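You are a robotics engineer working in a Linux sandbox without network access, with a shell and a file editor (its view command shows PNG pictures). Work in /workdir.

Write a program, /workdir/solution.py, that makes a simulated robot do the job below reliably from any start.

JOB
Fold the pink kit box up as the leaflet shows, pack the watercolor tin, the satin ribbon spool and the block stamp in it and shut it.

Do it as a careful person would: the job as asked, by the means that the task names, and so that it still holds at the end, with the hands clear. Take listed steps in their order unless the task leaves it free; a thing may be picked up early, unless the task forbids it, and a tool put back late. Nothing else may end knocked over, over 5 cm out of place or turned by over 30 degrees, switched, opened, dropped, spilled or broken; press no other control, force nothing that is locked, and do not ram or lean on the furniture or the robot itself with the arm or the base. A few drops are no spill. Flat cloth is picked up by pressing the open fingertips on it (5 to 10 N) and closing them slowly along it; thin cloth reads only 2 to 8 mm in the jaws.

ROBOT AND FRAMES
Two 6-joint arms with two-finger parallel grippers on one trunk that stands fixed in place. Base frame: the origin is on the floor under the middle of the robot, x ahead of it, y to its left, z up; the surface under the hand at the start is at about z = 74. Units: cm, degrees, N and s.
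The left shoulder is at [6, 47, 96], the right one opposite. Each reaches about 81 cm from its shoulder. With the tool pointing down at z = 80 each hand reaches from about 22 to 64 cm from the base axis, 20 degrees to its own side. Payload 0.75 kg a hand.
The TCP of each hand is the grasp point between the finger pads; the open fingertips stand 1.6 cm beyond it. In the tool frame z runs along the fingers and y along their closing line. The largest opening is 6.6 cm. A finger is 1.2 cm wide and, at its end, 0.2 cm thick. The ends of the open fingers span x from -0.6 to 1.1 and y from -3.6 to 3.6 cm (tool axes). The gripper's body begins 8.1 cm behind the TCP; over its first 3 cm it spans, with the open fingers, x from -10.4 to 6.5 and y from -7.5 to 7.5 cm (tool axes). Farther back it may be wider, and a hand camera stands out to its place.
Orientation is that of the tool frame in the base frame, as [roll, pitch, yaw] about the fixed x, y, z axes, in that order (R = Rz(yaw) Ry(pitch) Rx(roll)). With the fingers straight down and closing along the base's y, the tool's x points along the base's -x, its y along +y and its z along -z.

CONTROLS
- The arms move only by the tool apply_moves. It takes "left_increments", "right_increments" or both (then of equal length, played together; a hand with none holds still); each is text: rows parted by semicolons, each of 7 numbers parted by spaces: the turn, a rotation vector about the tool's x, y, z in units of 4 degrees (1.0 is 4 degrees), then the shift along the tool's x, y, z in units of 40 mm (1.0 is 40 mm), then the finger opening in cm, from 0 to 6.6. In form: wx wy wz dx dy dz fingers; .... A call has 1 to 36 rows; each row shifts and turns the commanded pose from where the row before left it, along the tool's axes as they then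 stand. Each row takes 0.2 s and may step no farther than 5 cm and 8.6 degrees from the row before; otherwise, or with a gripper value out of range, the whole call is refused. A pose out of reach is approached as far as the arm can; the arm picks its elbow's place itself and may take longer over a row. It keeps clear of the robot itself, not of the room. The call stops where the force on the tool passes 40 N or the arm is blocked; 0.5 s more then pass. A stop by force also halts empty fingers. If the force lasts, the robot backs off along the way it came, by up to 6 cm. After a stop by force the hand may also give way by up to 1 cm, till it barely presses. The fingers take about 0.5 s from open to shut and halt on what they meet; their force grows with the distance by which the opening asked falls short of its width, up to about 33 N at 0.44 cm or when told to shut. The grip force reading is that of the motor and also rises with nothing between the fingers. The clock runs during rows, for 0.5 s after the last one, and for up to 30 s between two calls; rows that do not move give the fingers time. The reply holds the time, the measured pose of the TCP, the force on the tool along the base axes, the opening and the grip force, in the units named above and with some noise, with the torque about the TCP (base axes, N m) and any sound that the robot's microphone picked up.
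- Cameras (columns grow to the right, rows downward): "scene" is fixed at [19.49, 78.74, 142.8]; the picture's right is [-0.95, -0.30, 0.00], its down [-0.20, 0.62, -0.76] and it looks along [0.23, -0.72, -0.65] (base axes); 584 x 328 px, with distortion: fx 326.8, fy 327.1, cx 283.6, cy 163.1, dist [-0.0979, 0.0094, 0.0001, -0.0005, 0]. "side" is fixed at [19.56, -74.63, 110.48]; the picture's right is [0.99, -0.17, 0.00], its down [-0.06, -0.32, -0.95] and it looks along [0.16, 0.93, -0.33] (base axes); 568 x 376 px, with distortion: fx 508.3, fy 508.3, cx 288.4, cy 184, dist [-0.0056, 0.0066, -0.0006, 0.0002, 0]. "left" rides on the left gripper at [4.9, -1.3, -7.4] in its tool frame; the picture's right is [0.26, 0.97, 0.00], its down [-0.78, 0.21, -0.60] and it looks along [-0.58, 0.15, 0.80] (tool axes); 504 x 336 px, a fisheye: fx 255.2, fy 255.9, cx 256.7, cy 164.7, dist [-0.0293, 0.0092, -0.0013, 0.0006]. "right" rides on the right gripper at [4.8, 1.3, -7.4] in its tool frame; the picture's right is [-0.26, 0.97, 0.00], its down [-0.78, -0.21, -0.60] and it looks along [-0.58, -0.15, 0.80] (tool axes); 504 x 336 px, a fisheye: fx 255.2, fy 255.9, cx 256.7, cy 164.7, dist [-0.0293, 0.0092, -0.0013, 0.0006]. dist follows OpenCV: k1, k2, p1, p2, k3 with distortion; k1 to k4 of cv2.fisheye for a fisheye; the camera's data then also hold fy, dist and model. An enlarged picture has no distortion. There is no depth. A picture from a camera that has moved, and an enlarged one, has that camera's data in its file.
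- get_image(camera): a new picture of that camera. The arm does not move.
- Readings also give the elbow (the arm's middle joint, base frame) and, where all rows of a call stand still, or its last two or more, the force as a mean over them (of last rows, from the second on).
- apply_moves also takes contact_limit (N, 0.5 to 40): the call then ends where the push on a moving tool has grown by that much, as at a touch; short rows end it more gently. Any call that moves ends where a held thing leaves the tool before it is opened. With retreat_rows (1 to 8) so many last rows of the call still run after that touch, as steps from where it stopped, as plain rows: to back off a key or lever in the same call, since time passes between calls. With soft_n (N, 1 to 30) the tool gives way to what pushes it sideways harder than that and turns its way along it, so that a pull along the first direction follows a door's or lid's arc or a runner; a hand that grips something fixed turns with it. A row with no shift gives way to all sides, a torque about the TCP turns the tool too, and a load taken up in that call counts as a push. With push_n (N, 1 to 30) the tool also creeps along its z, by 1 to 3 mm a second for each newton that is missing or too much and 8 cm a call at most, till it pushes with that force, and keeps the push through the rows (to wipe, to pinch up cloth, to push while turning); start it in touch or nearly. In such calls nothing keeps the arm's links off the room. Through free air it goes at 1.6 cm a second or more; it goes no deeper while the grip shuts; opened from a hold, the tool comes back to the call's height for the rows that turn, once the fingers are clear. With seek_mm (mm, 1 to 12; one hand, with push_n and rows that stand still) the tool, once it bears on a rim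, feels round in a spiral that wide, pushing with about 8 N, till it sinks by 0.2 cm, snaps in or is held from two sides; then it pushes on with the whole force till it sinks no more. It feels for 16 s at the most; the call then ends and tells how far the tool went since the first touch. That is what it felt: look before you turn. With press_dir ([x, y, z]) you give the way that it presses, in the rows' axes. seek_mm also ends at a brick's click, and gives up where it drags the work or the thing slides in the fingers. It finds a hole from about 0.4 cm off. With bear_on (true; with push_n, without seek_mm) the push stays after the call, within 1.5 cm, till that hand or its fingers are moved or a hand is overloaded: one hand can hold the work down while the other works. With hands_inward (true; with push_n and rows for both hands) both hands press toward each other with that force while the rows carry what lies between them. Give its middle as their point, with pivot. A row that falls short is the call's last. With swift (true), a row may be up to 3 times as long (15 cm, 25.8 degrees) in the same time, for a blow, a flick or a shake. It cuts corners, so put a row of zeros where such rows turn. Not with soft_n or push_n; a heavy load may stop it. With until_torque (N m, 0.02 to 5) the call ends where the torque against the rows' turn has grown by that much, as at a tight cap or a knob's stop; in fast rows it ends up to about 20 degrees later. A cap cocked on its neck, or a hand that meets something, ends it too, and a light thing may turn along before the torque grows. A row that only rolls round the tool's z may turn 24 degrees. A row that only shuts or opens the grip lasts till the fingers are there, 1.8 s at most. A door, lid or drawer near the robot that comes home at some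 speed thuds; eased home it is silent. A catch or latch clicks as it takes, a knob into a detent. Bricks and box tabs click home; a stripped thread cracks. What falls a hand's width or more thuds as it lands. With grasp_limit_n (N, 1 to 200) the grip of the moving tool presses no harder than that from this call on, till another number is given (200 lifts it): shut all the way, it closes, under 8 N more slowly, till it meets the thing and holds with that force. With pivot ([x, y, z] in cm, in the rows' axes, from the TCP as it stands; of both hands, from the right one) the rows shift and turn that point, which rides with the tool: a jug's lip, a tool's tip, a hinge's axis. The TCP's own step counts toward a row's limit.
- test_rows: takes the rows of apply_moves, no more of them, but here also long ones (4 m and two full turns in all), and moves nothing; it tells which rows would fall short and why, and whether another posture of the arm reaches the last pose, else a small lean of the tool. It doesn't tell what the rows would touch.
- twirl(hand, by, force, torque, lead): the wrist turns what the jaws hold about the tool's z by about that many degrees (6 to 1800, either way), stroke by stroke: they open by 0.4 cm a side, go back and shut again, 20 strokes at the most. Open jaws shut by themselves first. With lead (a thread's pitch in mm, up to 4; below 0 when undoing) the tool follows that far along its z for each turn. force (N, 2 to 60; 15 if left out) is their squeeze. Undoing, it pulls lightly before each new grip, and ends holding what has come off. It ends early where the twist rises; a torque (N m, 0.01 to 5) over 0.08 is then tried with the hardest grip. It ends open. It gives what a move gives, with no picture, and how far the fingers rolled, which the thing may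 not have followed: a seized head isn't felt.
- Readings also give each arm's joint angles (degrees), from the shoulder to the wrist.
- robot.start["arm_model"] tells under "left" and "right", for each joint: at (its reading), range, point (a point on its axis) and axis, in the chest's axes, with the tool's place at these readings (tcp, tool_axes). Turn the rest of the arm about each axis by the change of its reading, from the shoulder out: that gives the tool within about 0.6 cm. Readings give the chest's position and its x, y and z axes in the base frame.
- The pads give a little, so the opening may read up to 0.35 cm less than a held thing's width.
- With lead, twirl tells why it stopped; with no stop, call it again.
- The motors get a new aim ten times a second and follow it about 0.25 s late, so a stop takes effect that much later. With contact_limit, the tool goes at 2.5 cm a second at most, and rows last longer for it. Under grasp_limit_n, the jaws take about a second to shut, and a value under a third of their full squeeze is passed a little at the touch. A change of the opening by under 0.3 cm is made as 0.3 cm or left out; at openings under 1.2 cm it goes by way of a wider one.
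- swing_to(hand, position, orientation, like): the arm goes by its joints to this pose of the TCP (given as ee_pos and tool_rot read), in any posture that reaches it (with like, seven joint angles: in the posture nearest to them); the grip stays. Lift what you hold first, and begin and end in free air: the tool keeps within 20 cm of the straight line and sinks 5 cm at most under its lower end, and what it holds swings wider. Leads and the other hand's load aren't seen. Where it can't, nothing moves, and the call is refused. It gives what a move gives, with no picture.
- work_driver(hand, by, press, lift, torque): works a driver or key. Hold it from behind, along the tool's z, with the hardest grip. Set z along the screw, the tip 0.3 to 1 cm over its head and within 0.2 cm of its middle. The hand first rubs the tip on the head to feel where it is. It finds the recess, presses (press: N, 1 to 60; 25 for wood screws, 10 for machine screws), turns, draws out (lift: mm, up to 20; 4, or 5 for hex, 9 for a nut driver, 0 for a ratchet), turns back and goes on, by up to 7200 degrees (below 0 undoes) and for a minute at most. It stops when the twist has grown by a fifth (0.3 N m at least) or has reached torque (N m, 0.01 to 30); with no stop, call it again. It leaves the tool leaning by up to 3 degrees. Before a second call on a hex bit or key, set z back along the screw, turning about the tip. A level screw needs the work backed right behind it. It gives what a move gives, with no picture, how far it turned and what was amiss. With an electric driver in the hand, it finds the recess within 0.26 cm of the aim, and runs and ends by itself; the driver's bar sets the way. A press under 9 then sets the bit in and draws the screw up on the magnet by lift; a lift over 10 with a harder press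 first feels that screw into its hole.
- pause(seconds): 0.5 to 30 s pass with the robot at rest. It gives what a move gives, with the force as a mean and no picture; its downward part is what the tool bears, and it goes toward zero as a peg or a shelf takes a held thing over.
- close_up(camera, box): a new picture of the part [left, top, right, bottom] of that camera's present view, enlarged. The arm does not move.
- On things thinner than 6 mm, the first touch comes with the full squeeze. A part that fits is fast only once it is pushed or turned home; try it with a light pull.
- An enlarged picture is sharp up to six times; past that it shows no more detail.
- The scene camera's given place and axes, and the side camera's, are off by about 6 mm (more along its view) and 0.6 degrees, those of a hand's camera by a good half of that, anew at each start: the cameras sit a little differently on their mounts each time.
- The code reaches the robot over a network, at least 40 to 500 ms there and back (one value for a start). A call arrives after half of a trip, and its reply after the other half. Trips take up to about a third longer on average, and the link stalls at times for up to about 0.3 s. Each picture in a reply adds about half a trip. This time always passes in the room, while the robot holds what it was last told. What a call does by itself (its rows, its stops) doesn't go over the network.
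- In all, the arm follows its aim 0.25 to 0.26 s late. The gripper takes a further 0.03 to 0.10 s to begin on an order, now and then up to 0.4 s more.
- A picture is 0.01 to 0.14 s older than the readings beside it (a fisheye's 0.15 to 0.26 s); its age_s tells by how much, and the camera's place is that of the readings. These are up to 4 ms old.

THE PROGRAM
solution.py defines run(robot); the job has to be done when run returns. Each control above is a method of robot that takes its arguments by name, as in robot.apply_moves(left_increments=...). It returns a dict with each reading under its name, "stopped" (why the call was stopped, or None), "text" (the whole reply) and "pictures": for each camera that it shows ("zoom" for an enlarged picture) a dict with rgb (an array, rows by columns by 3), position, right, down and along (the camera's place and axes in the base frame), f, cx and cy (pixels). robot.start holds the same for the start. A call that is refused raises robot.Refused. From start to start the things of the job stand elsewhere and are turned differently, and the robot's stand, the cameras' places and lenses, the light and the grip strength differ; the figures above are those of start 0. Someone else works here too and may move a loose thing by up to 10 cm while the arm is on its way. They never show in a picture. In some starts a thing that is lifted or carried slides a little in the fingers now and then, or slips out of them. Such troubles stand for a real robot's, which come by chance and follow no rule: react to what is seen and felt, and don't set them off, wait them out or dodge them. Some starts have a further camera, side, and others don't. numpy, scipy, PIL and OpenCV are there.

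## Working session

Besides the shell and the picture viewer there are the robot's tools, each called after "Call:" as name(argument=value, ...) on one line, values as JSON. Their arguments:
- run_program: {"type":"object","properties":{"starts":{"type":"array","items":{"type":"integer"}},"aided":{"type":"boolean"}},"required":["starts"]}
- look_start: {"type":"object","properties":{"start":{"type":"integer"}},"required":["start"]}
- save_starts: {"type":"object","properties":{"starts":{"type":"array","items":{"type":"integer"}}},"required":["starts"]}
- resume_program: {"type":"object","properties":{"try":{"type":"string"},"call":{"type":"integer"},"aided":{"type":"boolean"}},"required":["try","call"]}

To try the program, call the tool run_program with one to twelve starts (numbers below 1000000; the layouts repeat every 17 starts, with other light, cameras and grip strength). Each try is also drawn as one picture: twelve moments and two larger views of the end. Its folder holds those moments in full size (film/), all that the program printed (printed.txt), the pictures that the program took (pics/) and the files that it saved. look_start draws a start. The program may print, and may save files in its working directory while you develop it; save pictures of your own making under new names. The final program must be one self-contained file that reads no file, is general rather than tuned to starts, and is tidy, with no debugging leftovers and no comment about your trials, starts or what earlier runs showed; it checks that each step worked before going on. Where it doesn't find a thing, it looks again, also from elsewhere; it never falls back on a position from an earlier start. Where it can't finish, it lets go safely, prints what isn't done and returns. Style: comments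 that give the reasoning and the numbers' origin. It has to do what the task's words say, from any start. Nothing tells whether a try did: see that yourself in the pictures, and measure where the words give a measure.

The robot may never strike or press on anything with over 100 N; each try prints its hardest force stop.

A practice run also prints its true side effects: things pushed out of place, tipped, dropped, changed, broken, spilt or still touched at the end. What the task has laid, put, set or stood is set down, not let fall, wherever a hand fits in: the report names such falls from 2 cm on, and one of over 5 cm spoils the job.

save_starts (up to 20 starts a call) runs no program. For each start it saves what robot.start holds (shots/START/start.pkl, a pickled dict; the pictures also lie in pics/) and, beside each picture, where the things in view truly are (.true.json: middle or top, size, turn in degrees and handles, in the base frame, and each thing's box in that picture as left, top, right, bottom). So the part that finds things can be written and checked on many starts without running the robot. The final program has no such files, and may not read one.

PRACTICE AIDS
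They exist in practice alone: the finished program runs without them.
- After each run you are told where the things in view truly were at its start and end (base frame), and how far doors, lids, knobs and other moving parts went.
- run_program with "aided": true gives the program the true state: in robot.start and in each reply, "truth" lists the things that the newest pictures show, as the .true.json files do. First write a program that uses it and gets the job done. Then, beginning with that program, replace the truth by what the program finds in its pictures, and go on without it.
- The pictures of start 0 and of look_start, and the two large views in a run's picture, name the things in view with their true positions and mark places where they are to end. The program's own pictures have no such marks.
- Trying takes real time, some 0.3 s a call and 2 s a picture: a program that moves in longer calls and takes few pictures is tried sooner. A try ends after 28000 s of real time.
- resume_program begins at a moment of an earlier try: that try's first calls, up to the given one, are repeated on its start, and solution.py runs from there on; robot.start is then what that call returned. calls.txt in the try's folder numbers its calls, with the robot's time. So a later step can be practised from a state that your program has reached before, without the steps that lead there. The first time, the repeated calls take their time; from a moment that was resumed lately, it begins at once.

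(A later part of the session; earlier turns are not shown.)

```bash
cd /workdir && cat src/f_fold.py
```

```text
# ---------------------------------------------------------------- folding

REACH = {"side": 6.23, "wing": 5.43, "flap": 5.45, "inner": 5.98}       # from hinge to free edge
FORK = 6.0
SHOULDER_WAY = {"left": Y, "right": -Y}


def kind(name):
    return name.rstrip("LR")


def set_after(fold):
    """The angle that a crease keeps after it has been held at this one for some seconds."""
    return 0.585 * fold


class Folder(Bot):
    def at(self, point, z, y, finger=0.0):
        """hand(), with the point and the directions in the box frame."""
        return self.track.box @ hand(vec(*point), z, y, finger)

    def along(self, direction):
        return self.track.box[:3, :3] @ direction

    def hinge_of(self, name, shift):
        """A point on a hinge whose parent lies flat, and the way out from it (box frame)."""
        p = PANELS[name]
        return p.hinge + shift * np.abs(p.axis), np.cross(Z, p.axis)

    def hold(self, arm, spot, lean, force=15.0):
        """Shut fingertips press the board on the table."""
        pose = self.at((*spot, HALF), leaning(lean, SHOULDER_WAY[arm.side]), -self.closing(arm))
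        self.play(Path(arm).over(shifted(pose, 2 * Z), 9, gap=0).to(shifted(pose, 0.3 * Z), 4).wait(1))
        self.play(Path(arm).to(pose, 1.5).to(pose, push=-force * Z, rows=3).wait(1), free=False)

    def closing(self, arm):
        """The closing line across the box that has the hand's camera look toward its middle."""
        return X if arm.side == "left" else -X

    def insist(self, arm, pose, way, tries=5):
        """The soft arm falls short against a load: aim on by as much as is missing along way."""
        for _ in range(tries):
            missing = np.dot(apply(pose, TIP) - apply(arm.true(), TIP), way)
            self.note("insist", None, missing)
            if missing < 0.1:
                break
            p = Path(arm)
            p.pose = shifted(p.pose, min(missing, 0.6) * way)
            self.play(p.wait(2), free=False)

    def let_go(self, arm, height=10.0):
        p = Path(arm).to(arm.wish, rows=2)
        self.play(p.by(max(TABLE_Z + height - apply(p.pose, TIP)[2], 0) * Z))

    def slide(self, goal):
        """A left fingertip presses on the blank and draws it over the table to goal. Its friction
        cannot turn the blank as well, so for a turn the right one pushes the inner wall's edge."""
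        start = self.track.box
        turn = wrap(yaw_of(goal) - yaw_of(start))
        s = np.sign(turn) * (abs(turn) > 1.5)
        tips = {self.left: (vec(0, 5, HALF), 7.0, 0 * Y)}
        if s:
            tips[self.right] = (vec(-8.5 * s, -18, -HALF), 3.0, s * X)

        def pose(arm, s, up=0.0, back=0.0):
            point, _, way = tips[arm]
            B = blend(start, goal, s)
            y = self.closing(arm) if arm is self.left else B[:3, :3] @ self.closing(arm)
            return hand(apply(B, point - back * way) + up * Z, leaning(22, SHOULDER_WAY[arm.side]), y)
        self.play(*[Path(a).over(pose(a, 0, 2, 0.8), 9, gap=0).to(pose(a, 0, 0.3, 0.8), 4).wait(1) for a in tips])
        paths = [Path(a).to(pose(a, 0, 0, 0.8), 1.5).to(pose(a, 0, 0, 0.8), push=-tips[a][1] * Z, rows=3) for a in tips]
        for s in np.linspace(0, 1, int(max(gap_between(start, goal)[0], abs(turn) * 0.6)) + 3):
            for p in paths:
                way = unit(pose(p.arm, s + 0.01)[:3, 3] - pose(p.arm, s)[:3, 3])
                p.to(pose(p.arm, s), 100, push=4 * way - tips[p.arm][1] * Z)
        self.play(*[p.wait(2).to(p.pose, rows=2).by(8 * Z) for p in paths])
        self.moved_to(goal)

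    def moved_to(self, goal):
        b = self.track.at["box"].start
        self.track.x[[b, b + 1, b + 5]] = *goal[:2, 3], yaw_of(goal)
        self.track.loosen_box(1.0, 3.0)

    def pinch_up(self, arm, name, shift, lean, y, press=15.0, roll=42.0):
        """Lifts a flat panel: one fingertip stands in the crease, the other grips the free edge,
        and the hand rolls about the crease."""
        hinge, out = self.hinge_of(name, shift)
        s, length = np.sign(np.dot(y, out)), REACH[kind(name)]
        held = length - 0.28

        def pose(angle, gap, up=0.0):
            T = hand(hinge - 0.5 * (OPEN - length - 0.27) * out + HALF * Z, lean, y, -s * gap / 2)
            return shifted(self.track.box @ turn_about(hinge + HALF * Z, PANELS[name].axis, angle - 2.6) @ T, up * Z)
        self.play(Path(arm).over(pose(0, OPEN, 2), 9, gap=OPEN).to(pose(0, OPEN, 0.6), 4).wait(1))
        self.look(arm.side)
        self.settle(arm, pose(0, OPEN, 0.5), tries=3)
        both = TIP - s * Y
        p = Path(arm).to(pose(0, OPEN), 1.5).to(pose(0, OPEN), push=-press * Z, at=both, rows=3).wait(1)
        p.grip(length - 0.63).to(pose(0, held), push=-press * Z, at=both, rows=3).wait(2)
        for angle in np.linspace(0, roll, 9)[1:]:
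            p.to(pose(angle, held), push=-press * Z, at=TIP - s * held / 2 * Y)
        self.play(p.wait(12), free=False)
        gripped = arm.opening > length - 0.55
        self.note("pinch", name, arm.opening)
        self.play(Path(arm).grip(OPEN).to(pose(roll, OPEN), rows=3).wait(1).to(pose(roll, OPEN, 3)).to(pose(0, OPEN, 5)))
        return gripped

    def fold_over(self, arm, name, shift, lean, y, fold, hold=35):
        """The outer finger takes a raised panel by its edge and carries it round to the angle fold."""
        hinge, out = self.hinge_of(name, shift)
        s, length = np.sign(np.dot(y, out)), REACH[kind(name)]
        start = self.track.angles[name]

        def pose(angle, clear=0.0):
            # A wing is far from the holding hand. A finger that slides down it presses the lid on
            # the table and pushes less sideways, so that the box does not turn.
            bite = np.interp(angle, (60, 140), (0.7, 1.9)) if kind(name) == "wing" else 1.4
            c, n = cis(angle)
            r = length if angle < 90 else length - bite
            height = max(length * n - bite, -0.05) if angle < 90 else r * n - HALF * c
            return self.at(hinge + (r * c + HALF * n + clear) * out + height * Z, lean, y, s * OPEN / 2)
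        p = Path(arm).over(pose(start, 0.7), 9, gap=OPEN)
        for angle in np.linspace(start, fold, int((fold - start) / 7) + 2):
            c, n = cis(angle)
            push = -4 * out if angle < 55 else np.interp(angle, (120, 155), (1.5, 5)) * (c * Z - n * out)
            p.to(pose(angle), 5, push=self.along(push), at=TIP + s * OPEN / 2 * Y)
        self.play(p, free=False)
        self.insist(arm, p.pose, self.along(c * Z - n * out))
        self.play(Path(arm).wait(hold), free=False)
        self.note("over", name)
        rest = set_after(fold)
        self.play(Path(arm).through([pose(a) for a in np.linspace(fold, rest - 14, 8)], 8).by(4 * Z))
        self.track.expect_fold(name, rest, 4)

    def fold_ear(self, arm, name, fold=153.0):
        """The outer finger sweeps the ear round, low and with its upright pad, so that the side wall
        does not tip in. Then it goes outside that wall and backs it while the inner one creases the ear."""
        s, e = (1 if name.endswith("R") else -1), (1 if name.startswith("back") else -1)
        y, lean, height, radius = self.closing(arm), leaning(42 if e > 0 else 33, e * Y), 1.6, 4.3
        tilt = np.tan(np.radians(90 - self.track.angles["side" + name[-1]]))

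        def pose(angle, gap, finger, out=0.0):
            c, n = cis(angle)
            out += SIDE_U - radius * n + HALF * c - 0.2 * (finger * c < 0) * finger
            return self.at((s * out, e * (EAR_V + radius * c + HALF * n + 0.42), height), lean, y, finger * s * y[0] * gap / 2)

        def backed(angle, slack=0.0):
            gap = 2 * HALF + radius * cis(angle)[1] + slack
            return dict(pose=pose(angle, gap, -1), gap=gap)
        start = min(self.track.angles[name], 0) - 12
        wide = 6 * max(tilt, 0) - 2.2 * cis(start)[1]       # the leaning finger must pass the ear's end too
        p = Path(arm).over(pose(start, 3 + wide, 1, wide), 9, gap=3 + wide)
        for angle in np.linspace(start, 98, 14):
            p.to(pose(angle, 3, 1), 5, push=self.along(vec(-s * cis(angle)[0], -e * cis(angle)[1], 0)), gap=3)
        p.to(pose(98, 0.6, 1), gap=0.6, rows=3).wait(2).to(pose(84, 0.6, -1), 3).to(**backed(84, 1.0), rows=6).wait(1)
        arc = [(95, 0.4), (105, 0.1), (115, 0), (125, 0), (135, 0), (145, 0), (fold, 0)]
        for angle, slack in arc:
            p.to(**backed(angle, slack), speed=4, rows=2)
        self.play(p.wait(20), free=False)
        self.note("ear", name, arm.opening)
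        p = Path(arm)
        for angle, slack in [(a, 0) for a, _ in arc[-2::-1]] + [(85, 0), (72, 1.2)]:
            p.to(**backed(angle, slack), speed=8)
        self.play(p.by(6.5 * Z))
        self.track.expect_fold(name, set_after(fold), 4)

    def raise_front(self, arm, top=72.0):
        """The lower finger hooks under the inner wall's edge and stands the whole front up."""
        lean, bent = leaning(35, -Y), self.track.angles["inner"]

        def pose(front):
            frames = panel_frames(dict(self.track.angles, front=front, rim=0.3 * front, inner=bent + 0.3 * front))
            tip = apply(frames["inner"], (0, -19.0, -HALF))
            edge = apply(frames["inner"], (0, -20.6, -HALF))
            tip[2] = max(min(tip[2], edge[2] - 2.2), -0.05) if front < 35 else tip[2]
            tip[1] = min(tip[1], edge[1] + 0.7 * (edge[2] - tip[2])) if front < 35 else tip[1]
            return self.at(tip, lean, Y, -OPEN / 2)
        p = Path(arm).over(shifted(pose(0), self.along(-2.5 * Y)), 9, gap=OPEN)
        self.play(p.through([pose(f) for f in np.linspace(0, top, 15)], 7).wait(20), free=False)
        self.note("raised", "front")
        self.play(Path(arm).through([pose(f) for f in np.linspace(top, 36, 6)], 8).by(self.along(-5.5 * lean)))

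    def on(self, name, point, z, x, finger=0.0, **angles):
        """tool() in the frame of a panel, at these fold angles."""
        return self.track.box @ panel_frames(dict(self.track.angles, **angles))[name] @ tool(vec(*point), z, np.cross(z, x), finger)

    def roll_in(self, arm):
        """The far fingertip stands the front up and rolls the inner wall down over the ears.

        Of two creases in a row, the one that bears more moment takes the whole fold. So the finger
        first pushes just past the rim, which folds that, and only then farther out on the inner wall.
        """
        def touch(front, rim, inner, r, lean, gap, clear=0.05):
            T = panel_frames(dict(self.track.angles, front=front, rim=rim, inner=inner))["inner"]
            tip = apply(T, (0, -WALL_V - HEIGHT - ROLL - r, -HALF - clear))
            return self.at(tip, leaning(lean, -Y), Y, gap / 2), self.along(T[:3, 2])
        a = self.track.angles
        pose, _ = touch(a["front"], a["rim"], a["inner"], 0.9, 62, 2, 1.2)
        p = Path(arm).by(self.along(-2 * Y)).grip(2).to(shifted(pose, self.along(-3 * Y))).to(pose, 4)
        for front in np.linspace(a["front"], 90, 6):
            pose, way = touch(front, 5, a["inner"] + 6, 0.9, 62, 2)
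            p.to(pose, 4, push=1.5 * way)
        for rim, inner, r, lean, gap, force in (
                (25, 32, 0.9, 56, 2, 8), (45, 32, 0.9, 50, 2, 8), (65, 32, 0.9, 44, 2, 8), (85, 33, 0.9, 38, 2, 8),
                (92, 35, 1.2, 32, 2.3, 8), (92, 40, 2.2, 18, 3.1, 6), (90, 50, 3.2, 8, 3.3, 3), (90, 58, 4.5, 0, 3.5, 2)):
            pose, way = touch(90, rim, inner, r, lean, gap)
            p.to(pose, 2, push=force * way * vec(0.5, 0.5, 1), gap=gap, rows=3).wait(1)
        self.play(p.to(self.astride(2.9, 1.2), 2, gap=2.9, rows=3), free=False)

    def astride(self, gap, height):
        """The upright hand over the front wall, with the near fingertip on its outer face."""
        return self.at((0, -WALL_V - HALF - 0.05, height), -Z, Y, -gap / 2)

    def seat_tabs(self, arm):
        """The tabs meet the floor 2 cm short of their slots and must ride up to get on: the fingers
        rise as they shut. Then they draw the wall down, and a press on the rim sends it home."""
        self.heard = ""
        for _ in range(4):
            self.play(Path(arm).to(self.astride(1.0, 1.9), 2, gap=0.8, rows=8).wait(2), free=False)
            upright = arm.opening < 0.95
            self.play(Path(arm).grip(2.0, 2).to(self.astride(1.6, 0.8), 3, rows=2), free=False)
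            if upright:
                break
        p = Path(arm).to(self.astride(1.0, 1.2), 2, gap=0.8, rows=4).wait(2)
        p.to(self.astride(1.0, 0.9), 2, push=-12 * Z, rows=4).wait(2).to(self.astride(1.0, 1.2), 2).grip(2.2, 2)
        pose = self.at((0, -7.1, HEIGHT + 0.25), leaning(15, -Y), Y)
        self.play(p.by(7 * Z).to(shifted(pose, 1.5 * Z), gap=0, rows=4).to(shifted(pose, 0.4 * Z), 3).wait(2))
        self.settle(arm)
        self.play(Path(arm).to(shifted(pose, -0.2 * Z), 2, push=-14 * Z, rows=6).wait(3).to(pose, rows=2).by(2 * Z))
        return "click" in self.heard

    def hold_front(self, arm):
        """The hand takes the double wall and bears down on it."""
        pose = self.at((0, -7.3, 3.0), -Z, Y)
        self.play(Path(arm).over(shifted(pose, 4.5 * Z), 9, gap=3).to(pose, 5).wait(1))
        self.settle(arm)
        self.play(Path(arm).grip(0.5, 4).to(pose, push=-8 * Z, rows=3).wait(1), free=False)

    def carry(self, holder, goal):
        """The holding hand slides the box over the table."""
        move = goal @ inv(self.track.box)
        p = Path(holder).to(holder.wish, rows=2).to(move @ holder.wish, 6, 15).wait(2)
        self.play(p.to(p.pose, push=-8 * Z, rows=3).wait(1), free=False)
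        self.moved_to(goal)

    def on_lid(self, back, lid, r, lean, clear=0.0):
        """The shut fingertips on the lid's outer face, r from its hinge."""
        F = panel_frames(dict(self.track.angles, back=back, lid=lid))["lid"]
        T = tool(apply(F, (0, WALL_V + HEIGHT + r, -HALF - clear)), leaning(lean, Y), X)
        return self.track.box @ shifted(T, -0.48 * abs(T[:3, 0] @ F[:3, 2]) * F[:3, 2])

    def raise_back(self, arm, holder, r, top=86.0):
        """The holding hand tips the box onto its front edge, which lifts the lid off the table;
        the other one goes under its far end, r from the hinge, and stands back wall and lid up."""
        def pose(back, out=0.0):
            return self.on_lid(back, 0.1 * back, r + out, np.interp(back, (10, 50), (50, 62)))
        level = holder.wish
        edge = apply(self.track.box, (0, -WALL_V - HALF, -HALF))
        tipped = Path(holder).to(turn_about(edge, self.along(X), 12) @ level, rows=6)
        self.play(Path(arm).over(pose(6, 8), 12, gap=0), tipped, free=False)
        self.play(Path(arm).to(pose(6), 8).to(pose(14), 8), free=False)
        self.note("hooked", "back")
        self.play(Path(holder).to(level, rows=6).to(level, push=-8 * Z, rows=2), free=False)
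        self.play(Path(arm).through([pose(f) for f in np.linspace(14, top, 16)], 10).wait(35), free=False)
        self.note("raised", "back")
        self.play(Path(arm).through([pose(f) for f in np.linspace(top, 25, 10)], 10).to(pose(25, 6)))
        self.track.expect_fold("back", 36, 5)

    def fork(self, back, lid, r, clear=0.0):
        """The upper fingertip on the lid, r from its hinge, and the lower one behind the back wall."""
        F = panel_frames(dict(self.track.angles, back=back, lid=lid))["lid"]
        tip = apply(F, (0, WALL_V + HEIGHT + r, -HALF - clear))
        lean = min(np.degrees(np.arccos(np.clip((WALL_V + HALF - tip[1]) / FORK, 0, 1))), 62)
        return self.at(tip, leaning(lean, Y), Y, -FORK / 2)

    def shut_lid(self, arm, helper):
        """One hand brings the lid over and backs the box; the other steadies it by the rim and then
        tucks the flap in, whose edge swings 1 cm wide of the front wall unless bent past 101 degrees."""
        def front(v, height):
            return self.at((0, v, height), leaning(57, -Y), Y)

        def on_flap(lid, flap, r, clear=0.0):
            F = panel_frames(dict(self.track.angles, back=90, lid=lid, flap=flap))["flap"]
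            return front(*apply(F, (0, WALL_V + HEIGHT + LID_LEN + r, -HALF - clear))[1:])

        def closing(lid):
            return self.fork(90, lid, np.interp(lid, (58, 90), (5.3, 5.7)), -0.15)
        back, bent = self.track.angles["back"], self.track.angles["flap"]
        rim = front(-7.1, HEIGHT + 0.3)
        self.play(Path(arm).to(self.fork(back - 8, 0, 20), gap=FORK).to(self.fork(back - 8, 0, 12.8), 8),
                  Path(helper).over(shifted(rim, Z), 10, gap=0).wait(1))
        self.play(Path(helper).to(rim, 2).to(rim, push=-7 * Z, rows=3), free=False)
        p = Path(arm).through([self.fork(a, 0, np.interp(a, (62, 90), (12.8, 5.3))) for a in np.linspace(back, 90, 14)], 8)
        self.play(p.through([closing(a) for a in np.linspace(0, 58, 13)], 4), free=False)
        self.note("lid", "lid")
        p = Path(helper).to(rim, rows=2).to(front(-12, 8)).to(front(-12, 14.5)).to(on_flap(58, bent, 3.6, 1.2))
        self.play(p.through([on_flap(58, a, 3.6) for a in np.linspace(bent, 108, 9)], 4), free=False)
        self.note("tuck", "lid")
        p, q = Path(arm), Path(helper)
        for a in np.linspace(58, 78, 11):
            p.to(closing(a), 100, 100, rows=2)
            q.to(on_flap(a, 108, np.interp(a, (71, 78), (3.6, 1.9))), 100, 100, rows=2)
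        self.play(p, q, free=False)
        self.note("tuck", "lid")
        self.play(Path(helper).to(front(-11, 10), 6))
        self.note("tuck", "lid")
        self.play(Path(arm).through([closing(a) for a in np.linspace(78, 92, 6)], 3).wait(35), free=False)
        self.note("home", "lid")
        self.play(Path(arm).by(self.along(vec(0, 0.5, 1)), 1).by(8 * Z))

    def bend_wing(self, arm, name, fold=112.0):
        """The fingers take a wing by its faces from the lid's far end and turn it about its crease."""
        s, (c, n) = (1 if name.endswith("R") else -1), cis(15)
        z = -vec(s * n, c, 0)

        def pose(angle, out=0.0):
            return self.on(name, vec(s * 11.8, 24.0, 0) - out * z, z, vec(s * c, -n, 0), **{name: angle})
        start, rest = self.track.angles[name] + 14, 0.53 * fold      # a flat grip is at the wrist's end
        up = 9 * self.on("lid", (0, 0, 0), Z, X)[:3, 2]
        p = Path(arm).by(up).to(shifted(pose(start, 5), up), gap=5).to(pose(start, 5)).to(pose(start), 6).wait(1)
        self.play(p.grip(0, 5).through([pose(a) for a in np.linspace(start, fold, 12)], 8).wait(10), free=False)
        self.note("bent", name, arm.opening)
        self.play(Path(arm).through([pose(a) for a in np.linspace(fold, rest, 6)], 8).grip(3, 3).to(pose(rest, 5), 8))
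        self.track.expect_fold(name, rest, 5)

    def bend_flap(self, arm, fold=100.0):
        """The fingers shut on the flap and turn it about its crease while the lid goes down onto
        the table, which is to back it for the wings' hard creasing."""
        def pose(back, angle, out=0.0):
            return self.on("flap", (0, 31.6 + out, 0), -Y, -X, back=back, lid=0, flap=angle)
        back = self.track.angles["back"]
        p = Path(arm)
        p.to(p.pose @ frame(p=-5 * Z)).to(pose(back, 0, 5), gap=OPEN).to(pose(back, 0), 6).wait(1).grip(0, 6)
        self.play(p.through([pose(max(back * (1 - a / 78), 0.3), a) for a in np.linspace(0, fold, 16)], 8).wait(30), free=False)
        self.note("bent", "flap", arm.opening)
        rest = set_after(fold)
        p = Path(arm).through([pose(0.3, a) for a in np.linspace(fold, rest, 6)], 8)
        self.play(p.grip(3, 3).to(pose(0.3, rest, out=7), 8))
        for name, angle in (("back", 2), ("lid", 0), ("flap", rest)):
            self.track.expect_fold(name, angle, 5)

    def note(self, *words):
        pass
```

```bash
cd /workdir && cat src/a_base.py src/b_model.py
```

```text
import re

import numpy as np
import cv2
from scipy.spatial.transform import Rotation
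from scipy.optimize import least_squares
from scipy.ndimage import map_coordinates


# ---------------------------------------------------------------- geometry (cm, degrees)

def vec(*x):
    return np.array(x, float)


def unit(v):
    v = np.asarray(v, float)
    return v / max(np.linalg.norm(v), 1e-12)


def rot(axis, deg):
    return cv2.Rodrigues(unit(axis) * np.radians(deg))[0]


def rotvec(R):
    return np.degrees(Rotation.from_matrix(R).as_rotvec())


def from_rotvec(w):
    return cv2.Rodrigues(np.radians(np.asarray(w, float)))[0]


def frame(R=None, p=(0, 0, 0)):
    T = np.eye(4)
    if R is not None:
        T[:3, :3] = R
    T[:3, 3] = p
    return T


def inv(T):
    return frame(T[:3, :3].T, -T[:3, :3].T @ T[:3, 3])


def apply(T, pts):
    return np.asarray(pts, float) @ T[:3, :3].T + T[:3, 3]


def turn_about(point, axis, deg):
    R = rot(axis, deg)
    return frame(R, np.asarray(point, float) - R @ point)


def twist(x):
    """Frame from a shift (x[:3]) and a rotation vector (x[3:6])."""
    return frame(from_rotvec(x[3:6]), x[:3])


def untwist(T):
    return np.r_[T[:3, 3], rotvec(T[:3, :3])]


def blend(A, B, s):
    w = rotvec(A[:3, :3].T @ B[:3, :3])
    return frame(A[:3, :3] @ from_rotvec(w * s), A[:3, 3] + s * (B[:3, 3] - A[:3, 3]))


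def gap_between(A, B):
    """Distance and angle between two poses."""
    return np.linalg.norm(A[:3, 3] - B[:3, 3]), np.linalg.norm(rotvec(A[:3, :3].T @ B[:3, :3]))


def shifted(T, d):
    return frame(T[:3, :3], T[:3, 3] + d)


def flat_pose(x, y, z, yaw):
    return frame(rot(Z, yaw), (x, y, z))


def yaw_of(T):
    return np.degrees(np.arctan2(T[1, 0], T[0, 0]))


def wrap(deg, period=360.0):
    return (deg + period / 2) % period - period / 2


X, Y, Z = np.eye(3)


# ---------------------------------------------------------------- cameras

class Picture:
    """A picture with its lens; pose takes camera axes (right, down, along) to the base frame."""

    def __init__(self, data):
        self.rgb = np.asarray(data["rgb"])
        self.h, self.w = self.rgb.shape[:2]
        u, _, vt = np.linalg.svd(np.array([data["right"], data["down"], data["along"]], float).T)
        self.pose = frame(u @ vt, data["position"])
        self.f = vec(data["f"], data.get("fy", data["f"]))
        self.c = vec(data["cx"], data["cy"])
        self.fisheye = data.get("model") == "fisheye"
        self.dist = np.array(data["dist"], float) if data.get("dist") is not None else None

    def project(self, pts, pose=None):
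        """Pixels of points; those behind the lens or past its valid field land far outside."""
        P = apply(inv(self.pose if pose is None else pose), pts)
        rho = np.maximum(np.hypot(P[..., 0], P[..., 1]), 1e-9)
        theta = np.arctan2(rho, P[..., 2])
        if self.fisheye:
            k, t2 = self.dist, theta ** 2
            xy = P[..., :2] * (theta * (1 + t2 * (k[0] + t2 * (k[1] + t2 * (k[2] + t2 * k[3])))) / rho)[..., None]
        else:
            xy = P[..., :2] / np.maximum(P[..., 2:], 1e-3)
            if self.dist is not None:
                xy = self._distort(np.clip(xy, -1.6, 1.6))
        return np.where((theta < 1.4)[..., None], xy * self.f + self.c, -1e4)

    def _distort(self, xy):
        k1, k2, p1, p2, k3 = self.dist
        x, y = xy[..., 0], xy[..., 1]
        r2 = x * x + y * y
        g = 1 + r2 * (k1 + r2 * (k2 + r2 * k3))
        return np.stack([x * g + 2 * p1 * x * y + p2 * (r2 + 2 * x * x),
                         y * g + p1 * (r2 + 2 * y * y) + 2 * p2 * x * y], -1)

    def rays(self, px, pose=None):
        xy = (np.asarray(px, float) - self.c) / self.f
        if self.fisheye:
            rho = np.maximum(np.hypot(xy[..., 0], xy[..., 1]), 1e-9)
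            k, theta = self.dist, rho.copy()
            for _ in range(8):
                t2 = theta ** 2
                theta = rho / (1 + t2 * (k[0] + t2 * (k[1] + t2 * (k[2] + t2 * k[3]))))
            d = np.concatenate([xy * (np.sin(theta) / rho)[..., None], np.cos(theta)[..., None]], -1)
        else:
            und = xy.copy()
            if self.dist is not None:
                for _ in range(12):
                    und += xy - self._distort(und)
            d = np.concatenate([und, np.ones_like(und[..., :1])], -1)
            d /= np.linalg.norm(d, axis=-1, keepdims=True)
        return d @ (self.pose if pose is None else pose)[:3, :3].T

    def on_plane(self, px, z):
        d, o = self.rays(px), self.pose[:3, 3]
        return o + d * ((z - o[2]) / np.minimum(d[..., 2], -1e-3))[..., None]

    def inside(self, px, margin=2):
        return ((px[..., 0] >= margin) & (px[..., 0] <= self.w - 1 - margin) &
                (px[..., 1] >= margin) & (px[..., 1] <= self.h - 1 - margin))

    def plan(self, T, lo, hi, step):
        """The picture laid on the xy plane of frame T (rows: y, columns: x), and where it is valid."""
        gx, gy = np.meshgrid(np.arange(lo[0], hi[0], step), np.arange(lo[1], hi[1], step))
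        px = self.project(apply(T, np.stack([gx, gy, 0 * gx], -1))).astype(np.float32)
        return cv2.remap(self.rgb, px[..., 0], px[..., 1], cv2.INTER_LINEAR), self.inside(px, 1)


# ---------------------------------------------------------------- arm kinematics

class Chain:
    """The six working joints of an arm (the model's third joint is fixed), in the base frame."""
    USED = [0, 1, 3, 4, 5, 6]

    def __init__(self, start, side):
        m = start["arm_model"][side]
        chest = frame(np.array(start["chest axes"], float).T, start["chest position"])
        self.q0 = np.array(m["at"], float)[self.USED]
        self.lo, self.hi = np.array(m["range"], float)[self.USED].T
        self.points = apply(chest, np.array(m["point"], float)[self.USED])
        self.axes = np.array([unit(chest[:3, :3] @ m["axis"][i]) for i in self.USED])
        u, _, vt = np.linalg.svd(np.array(m["tool_axes"], float).T)
        self.tool0 = chest @ frame(u @ vt, m["tcp"])

    def links(self, q):
        """Tool pose, and each joint's point and axis."""
        T, points, axes = np.eye(4), [], []
        for p, a, d in zip(self.points, self.axes, np.asarray(q) - self.q0):
            points.append(apply(T, p))
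            axes.append(T[:3, :3] @ a)
            T = T @ turn_about(p, a, d)
        return T @ self.tool0, np.array(points), np.array(axes)

    def fk(self, q):
        return self.links(q)[0]

    def jacobian(self, q):
        """Tool pose and its change (cm, degrees; base axes) for a degree of each joint."""
        T, points, axes = self.links(q)
        return T, np.vstack([np.radians(np.cross(axes, T[:3, 3] - points)).T, axes.T])

    def ik(self, goal, q, steps=30):
        """Joints nearest to q that reach goal, and the remaining miss (cm; a degree counts 0.2)."""
        q = np.array(q, float)
        weight = vec(1, 1, 1, 0.2, 0.2, 0.2)
        for _ in range(steps):
            T, J = self.jacobian(q)
            e = weight * np.r_[goal[:3, 3] - T[:3, 3], rotvec(goal[:3, :3] @ T[:3, :3].T)]
            if np.linalg.norm(e) < 2e-3:
                break
            J = J * weight[:, None]
            dq = np.linalg.solve(J.T @ J + 1e-5 * np.eye(6), J.T @ e)
            q = np.clip(q + dq / max(1.0, np.abs(dq).max() / 20), self.lo, self.hi)
        return q, np.linalg.norm(e)


# ---------------------------------------------------------------- the kit box
# Box frame: origin in the middle of the floor panel, in the board's middle plane; x (u) across
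# the blank, y (v) toward the lid, z up. Sizes are those of the die-cut, measured on the flat blank.

HALF = 0.14                    # half the board's thickness
SIDE_U, WALL_V, EAR_V, HEIGHT = 8.65, 7.65, 7.33, 6.3
LID_U, LID_LEN, ROLL = 8.22, 14.3, 0.67


class Panel:
    """Outline in the flat blank, starting with the two ends of the hinge; cut lists the free edges."""

    def __init__(self, parent, hinge, axis, outline, creases=()):
        self.parent, self.hinge, self.axis = parent, vec(*hinge, 0), np.asarray(axis, float)
        self.outline = np.array(outline, float)
        self.cut = [i for i in range(1, len(outline)) if i not in creases]


def make_panels():
    def mirrored(half):
        return [(-half[0][0], half[0][1])] + half + [(-u, v) for u, v in half[:0:-1]]

    top = WALL_V + HEIGHT
    p = {"floor": Panel(None, (0, 0), Z, mirrored([(SIDE_U, -WALL_V), (SIDE_U, WALL_V)]), (1, 2, 3))}
    for s, n in ((-1, "L"), (1, "R")):
        p["side" + n] = Panel("floor", (s * SIDE_U, 0), -s * Y, [
            (s * SIDE_U, -EAR_V), (s * SIDE_U, EAR_V), (s * 14.88, EAR_V), (s * 14.88, -EAR_V)], (1, 3))
        for e, m in ((-1, "front"), (1, "back")):
            p[m + "ear" + n] = Panel("side" + n, (s * 11.8, e * EAR_V), e * X, [(s * u, e * v) for u, v in [
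                (8.92, EAR_V), (14.72, EAR_V), (14.72, 11.3), (13.72, 13.22), (8.92, 13.22)]])
    p["front"] = Panel("floor", (0, -WALL_V), -X, mirrored([(8.72, -WALL_V), (8.72, -top)]), (2,))
    p["rim"] = Panel("front", (0, -top), -X, mirrored([(8.35, -top), (8.35, -top - ROLL)]), (2,))
    p["inner"] = Panel("rim", (0, -top - ROLL), -X, mirrored([
        (8.35, -top - ROLL), (8.1, -20.6), (6.5, -20.6), (6.3, -20.87), (3.2, -20.87), (3.0, -20.6)]))
    p["back"] = Panel("floor", (0, WALL_V), X, mirrored([(8.62, WALL_V), (8.62, top)]), (2,))
    p["lid"] = Panel("back", (0, top), X, mirrored([(LID_U, top), (LID_U, top + LID_LEN)]), (1, 2, 3))
    for s, n in ((-1, "L"), (1, "R")):
        p["wing" + n] = Panel("lid", (s * LID_U, 21), -s * Y, [(s * u, v) for u, v in [
            (LID_U, 14.63), (LID_U, 27.55), (13.65, 25.5), (13.65, 20.7), (12.6, 18.8), (11.4, 17.0),
            (10.25, 15.6), (9.1, 14.8)]])
    p["flap"] = Panel("lid", (0, top + LID_LEN), X, mirrored([(7.7, top + LID_LEN), (6.57, 33.7)]))
    return p


PANELS = make_panels()
HINGES = [n for n in PANELS if n != "floor"]


def panel_frames(angles):
    """For each panel the frame that takes flat-blank points to the box frame."""
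    frames = {"floor": np.eye(4)}
    for n in HINGES:
        p = PANELS[n]
        frames[n] = frames[p.parent] @ turn_about(p.hinge, p.axis, angles[n])
    return frames


def in_polygon(poly, pts):
    x, y = pts[:, 0, None], pts[:, 1, None]
    a, b = poly, np.roll(poly, -1, 0)
    crossing = (a[:, 1] > y) != (b[:, 1] > y)
    at = a[:, 0] + (y - a[:, 1]) * (b[:, 0] - a[:, 0]) / np.where(b[:, 1] == a[:, 1], 1e-9, b[:, 1] - a[:, 1])
    return (crossing & (x < at)).sum(1) % 2 == 1


def first_panel(frames, origin, dirs):
    """Distance along each ray (box frame) to the first panel, and that panel's index (-1: none)."""
    best, which = np.full(len(dirs), np.inf), np.full(len(dirs), -1)
    for i, (n, p) in enumerate(PANELS.items()):
        back = inv(frames[n])
        o, d = apply(back, origin), dirs @ back[:3, :3].T
        t = (np.sign(o[2]) * HALF - o[2]) / np.where(np.abs(d[:, 2]) < 1e-6, 1e-6, d[:, 2])
        hit = (t > 0) & (t < best) & in_polygon(p.outline, o[:2] + d[:, :2] * t[:, None])
        best[hit], which[hit] = t[hit], i
    return best, which


def edge_samples(spacing=0.5):
    """Points along all edges: panel index, flat position, outward normal, and whether it is a cut."""
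    out = []
    for i, p in enumerate(PANELS.values()):
        poly = p.outline
        turn = np.sign(np.sum(poly[:, 0] * np.roll(poly[:, 1], -1) - poly[:, 1] * np.roll(poly[:, 0], -1)))
        for k in range(len(poly)):
            a, b = poly[k], poly[(k + 1) % len(poly)]
            count = int(np.linalg.norm(b - a) / spacing)
            t = unit(b - a)
            out += [(i, *(a + (b - a) * (j + 0.5) / count), turn * t[1], -turn * t[0], k in p.cut)
                    for j in range(count)]
    a = np.array(out, float)
    zero = np.zeros((len(a), 1))
    return a[:, 0].astype(int), np.hstack([a[:, 1:3], zero]), np.hstack([a[:, 3:5], zero]), a[:, 5] > 0


EDGE_PANEL, EDGE_POINT, EDGE_NORMAL, EDGE_CUT = edge_samples()


def place(frames, panel, pts):
    """Flat-blank points of the given panels in the box frame."""
    T = np.array([frames[n] for n in PANELS])[panel]
    return np.einsum("nij,nj->ni", T[:, :3, :3], pts) + T[:, :3, 3]


def pinkness(rgb):
    """Magenta against green: about 0 for wood, grey and black, and linear in a blur's mix."""
    c = rgb.astype(np.float32)
    return (c[..., 0] + c[..., 2]) / 2 - c[..., 1]
```

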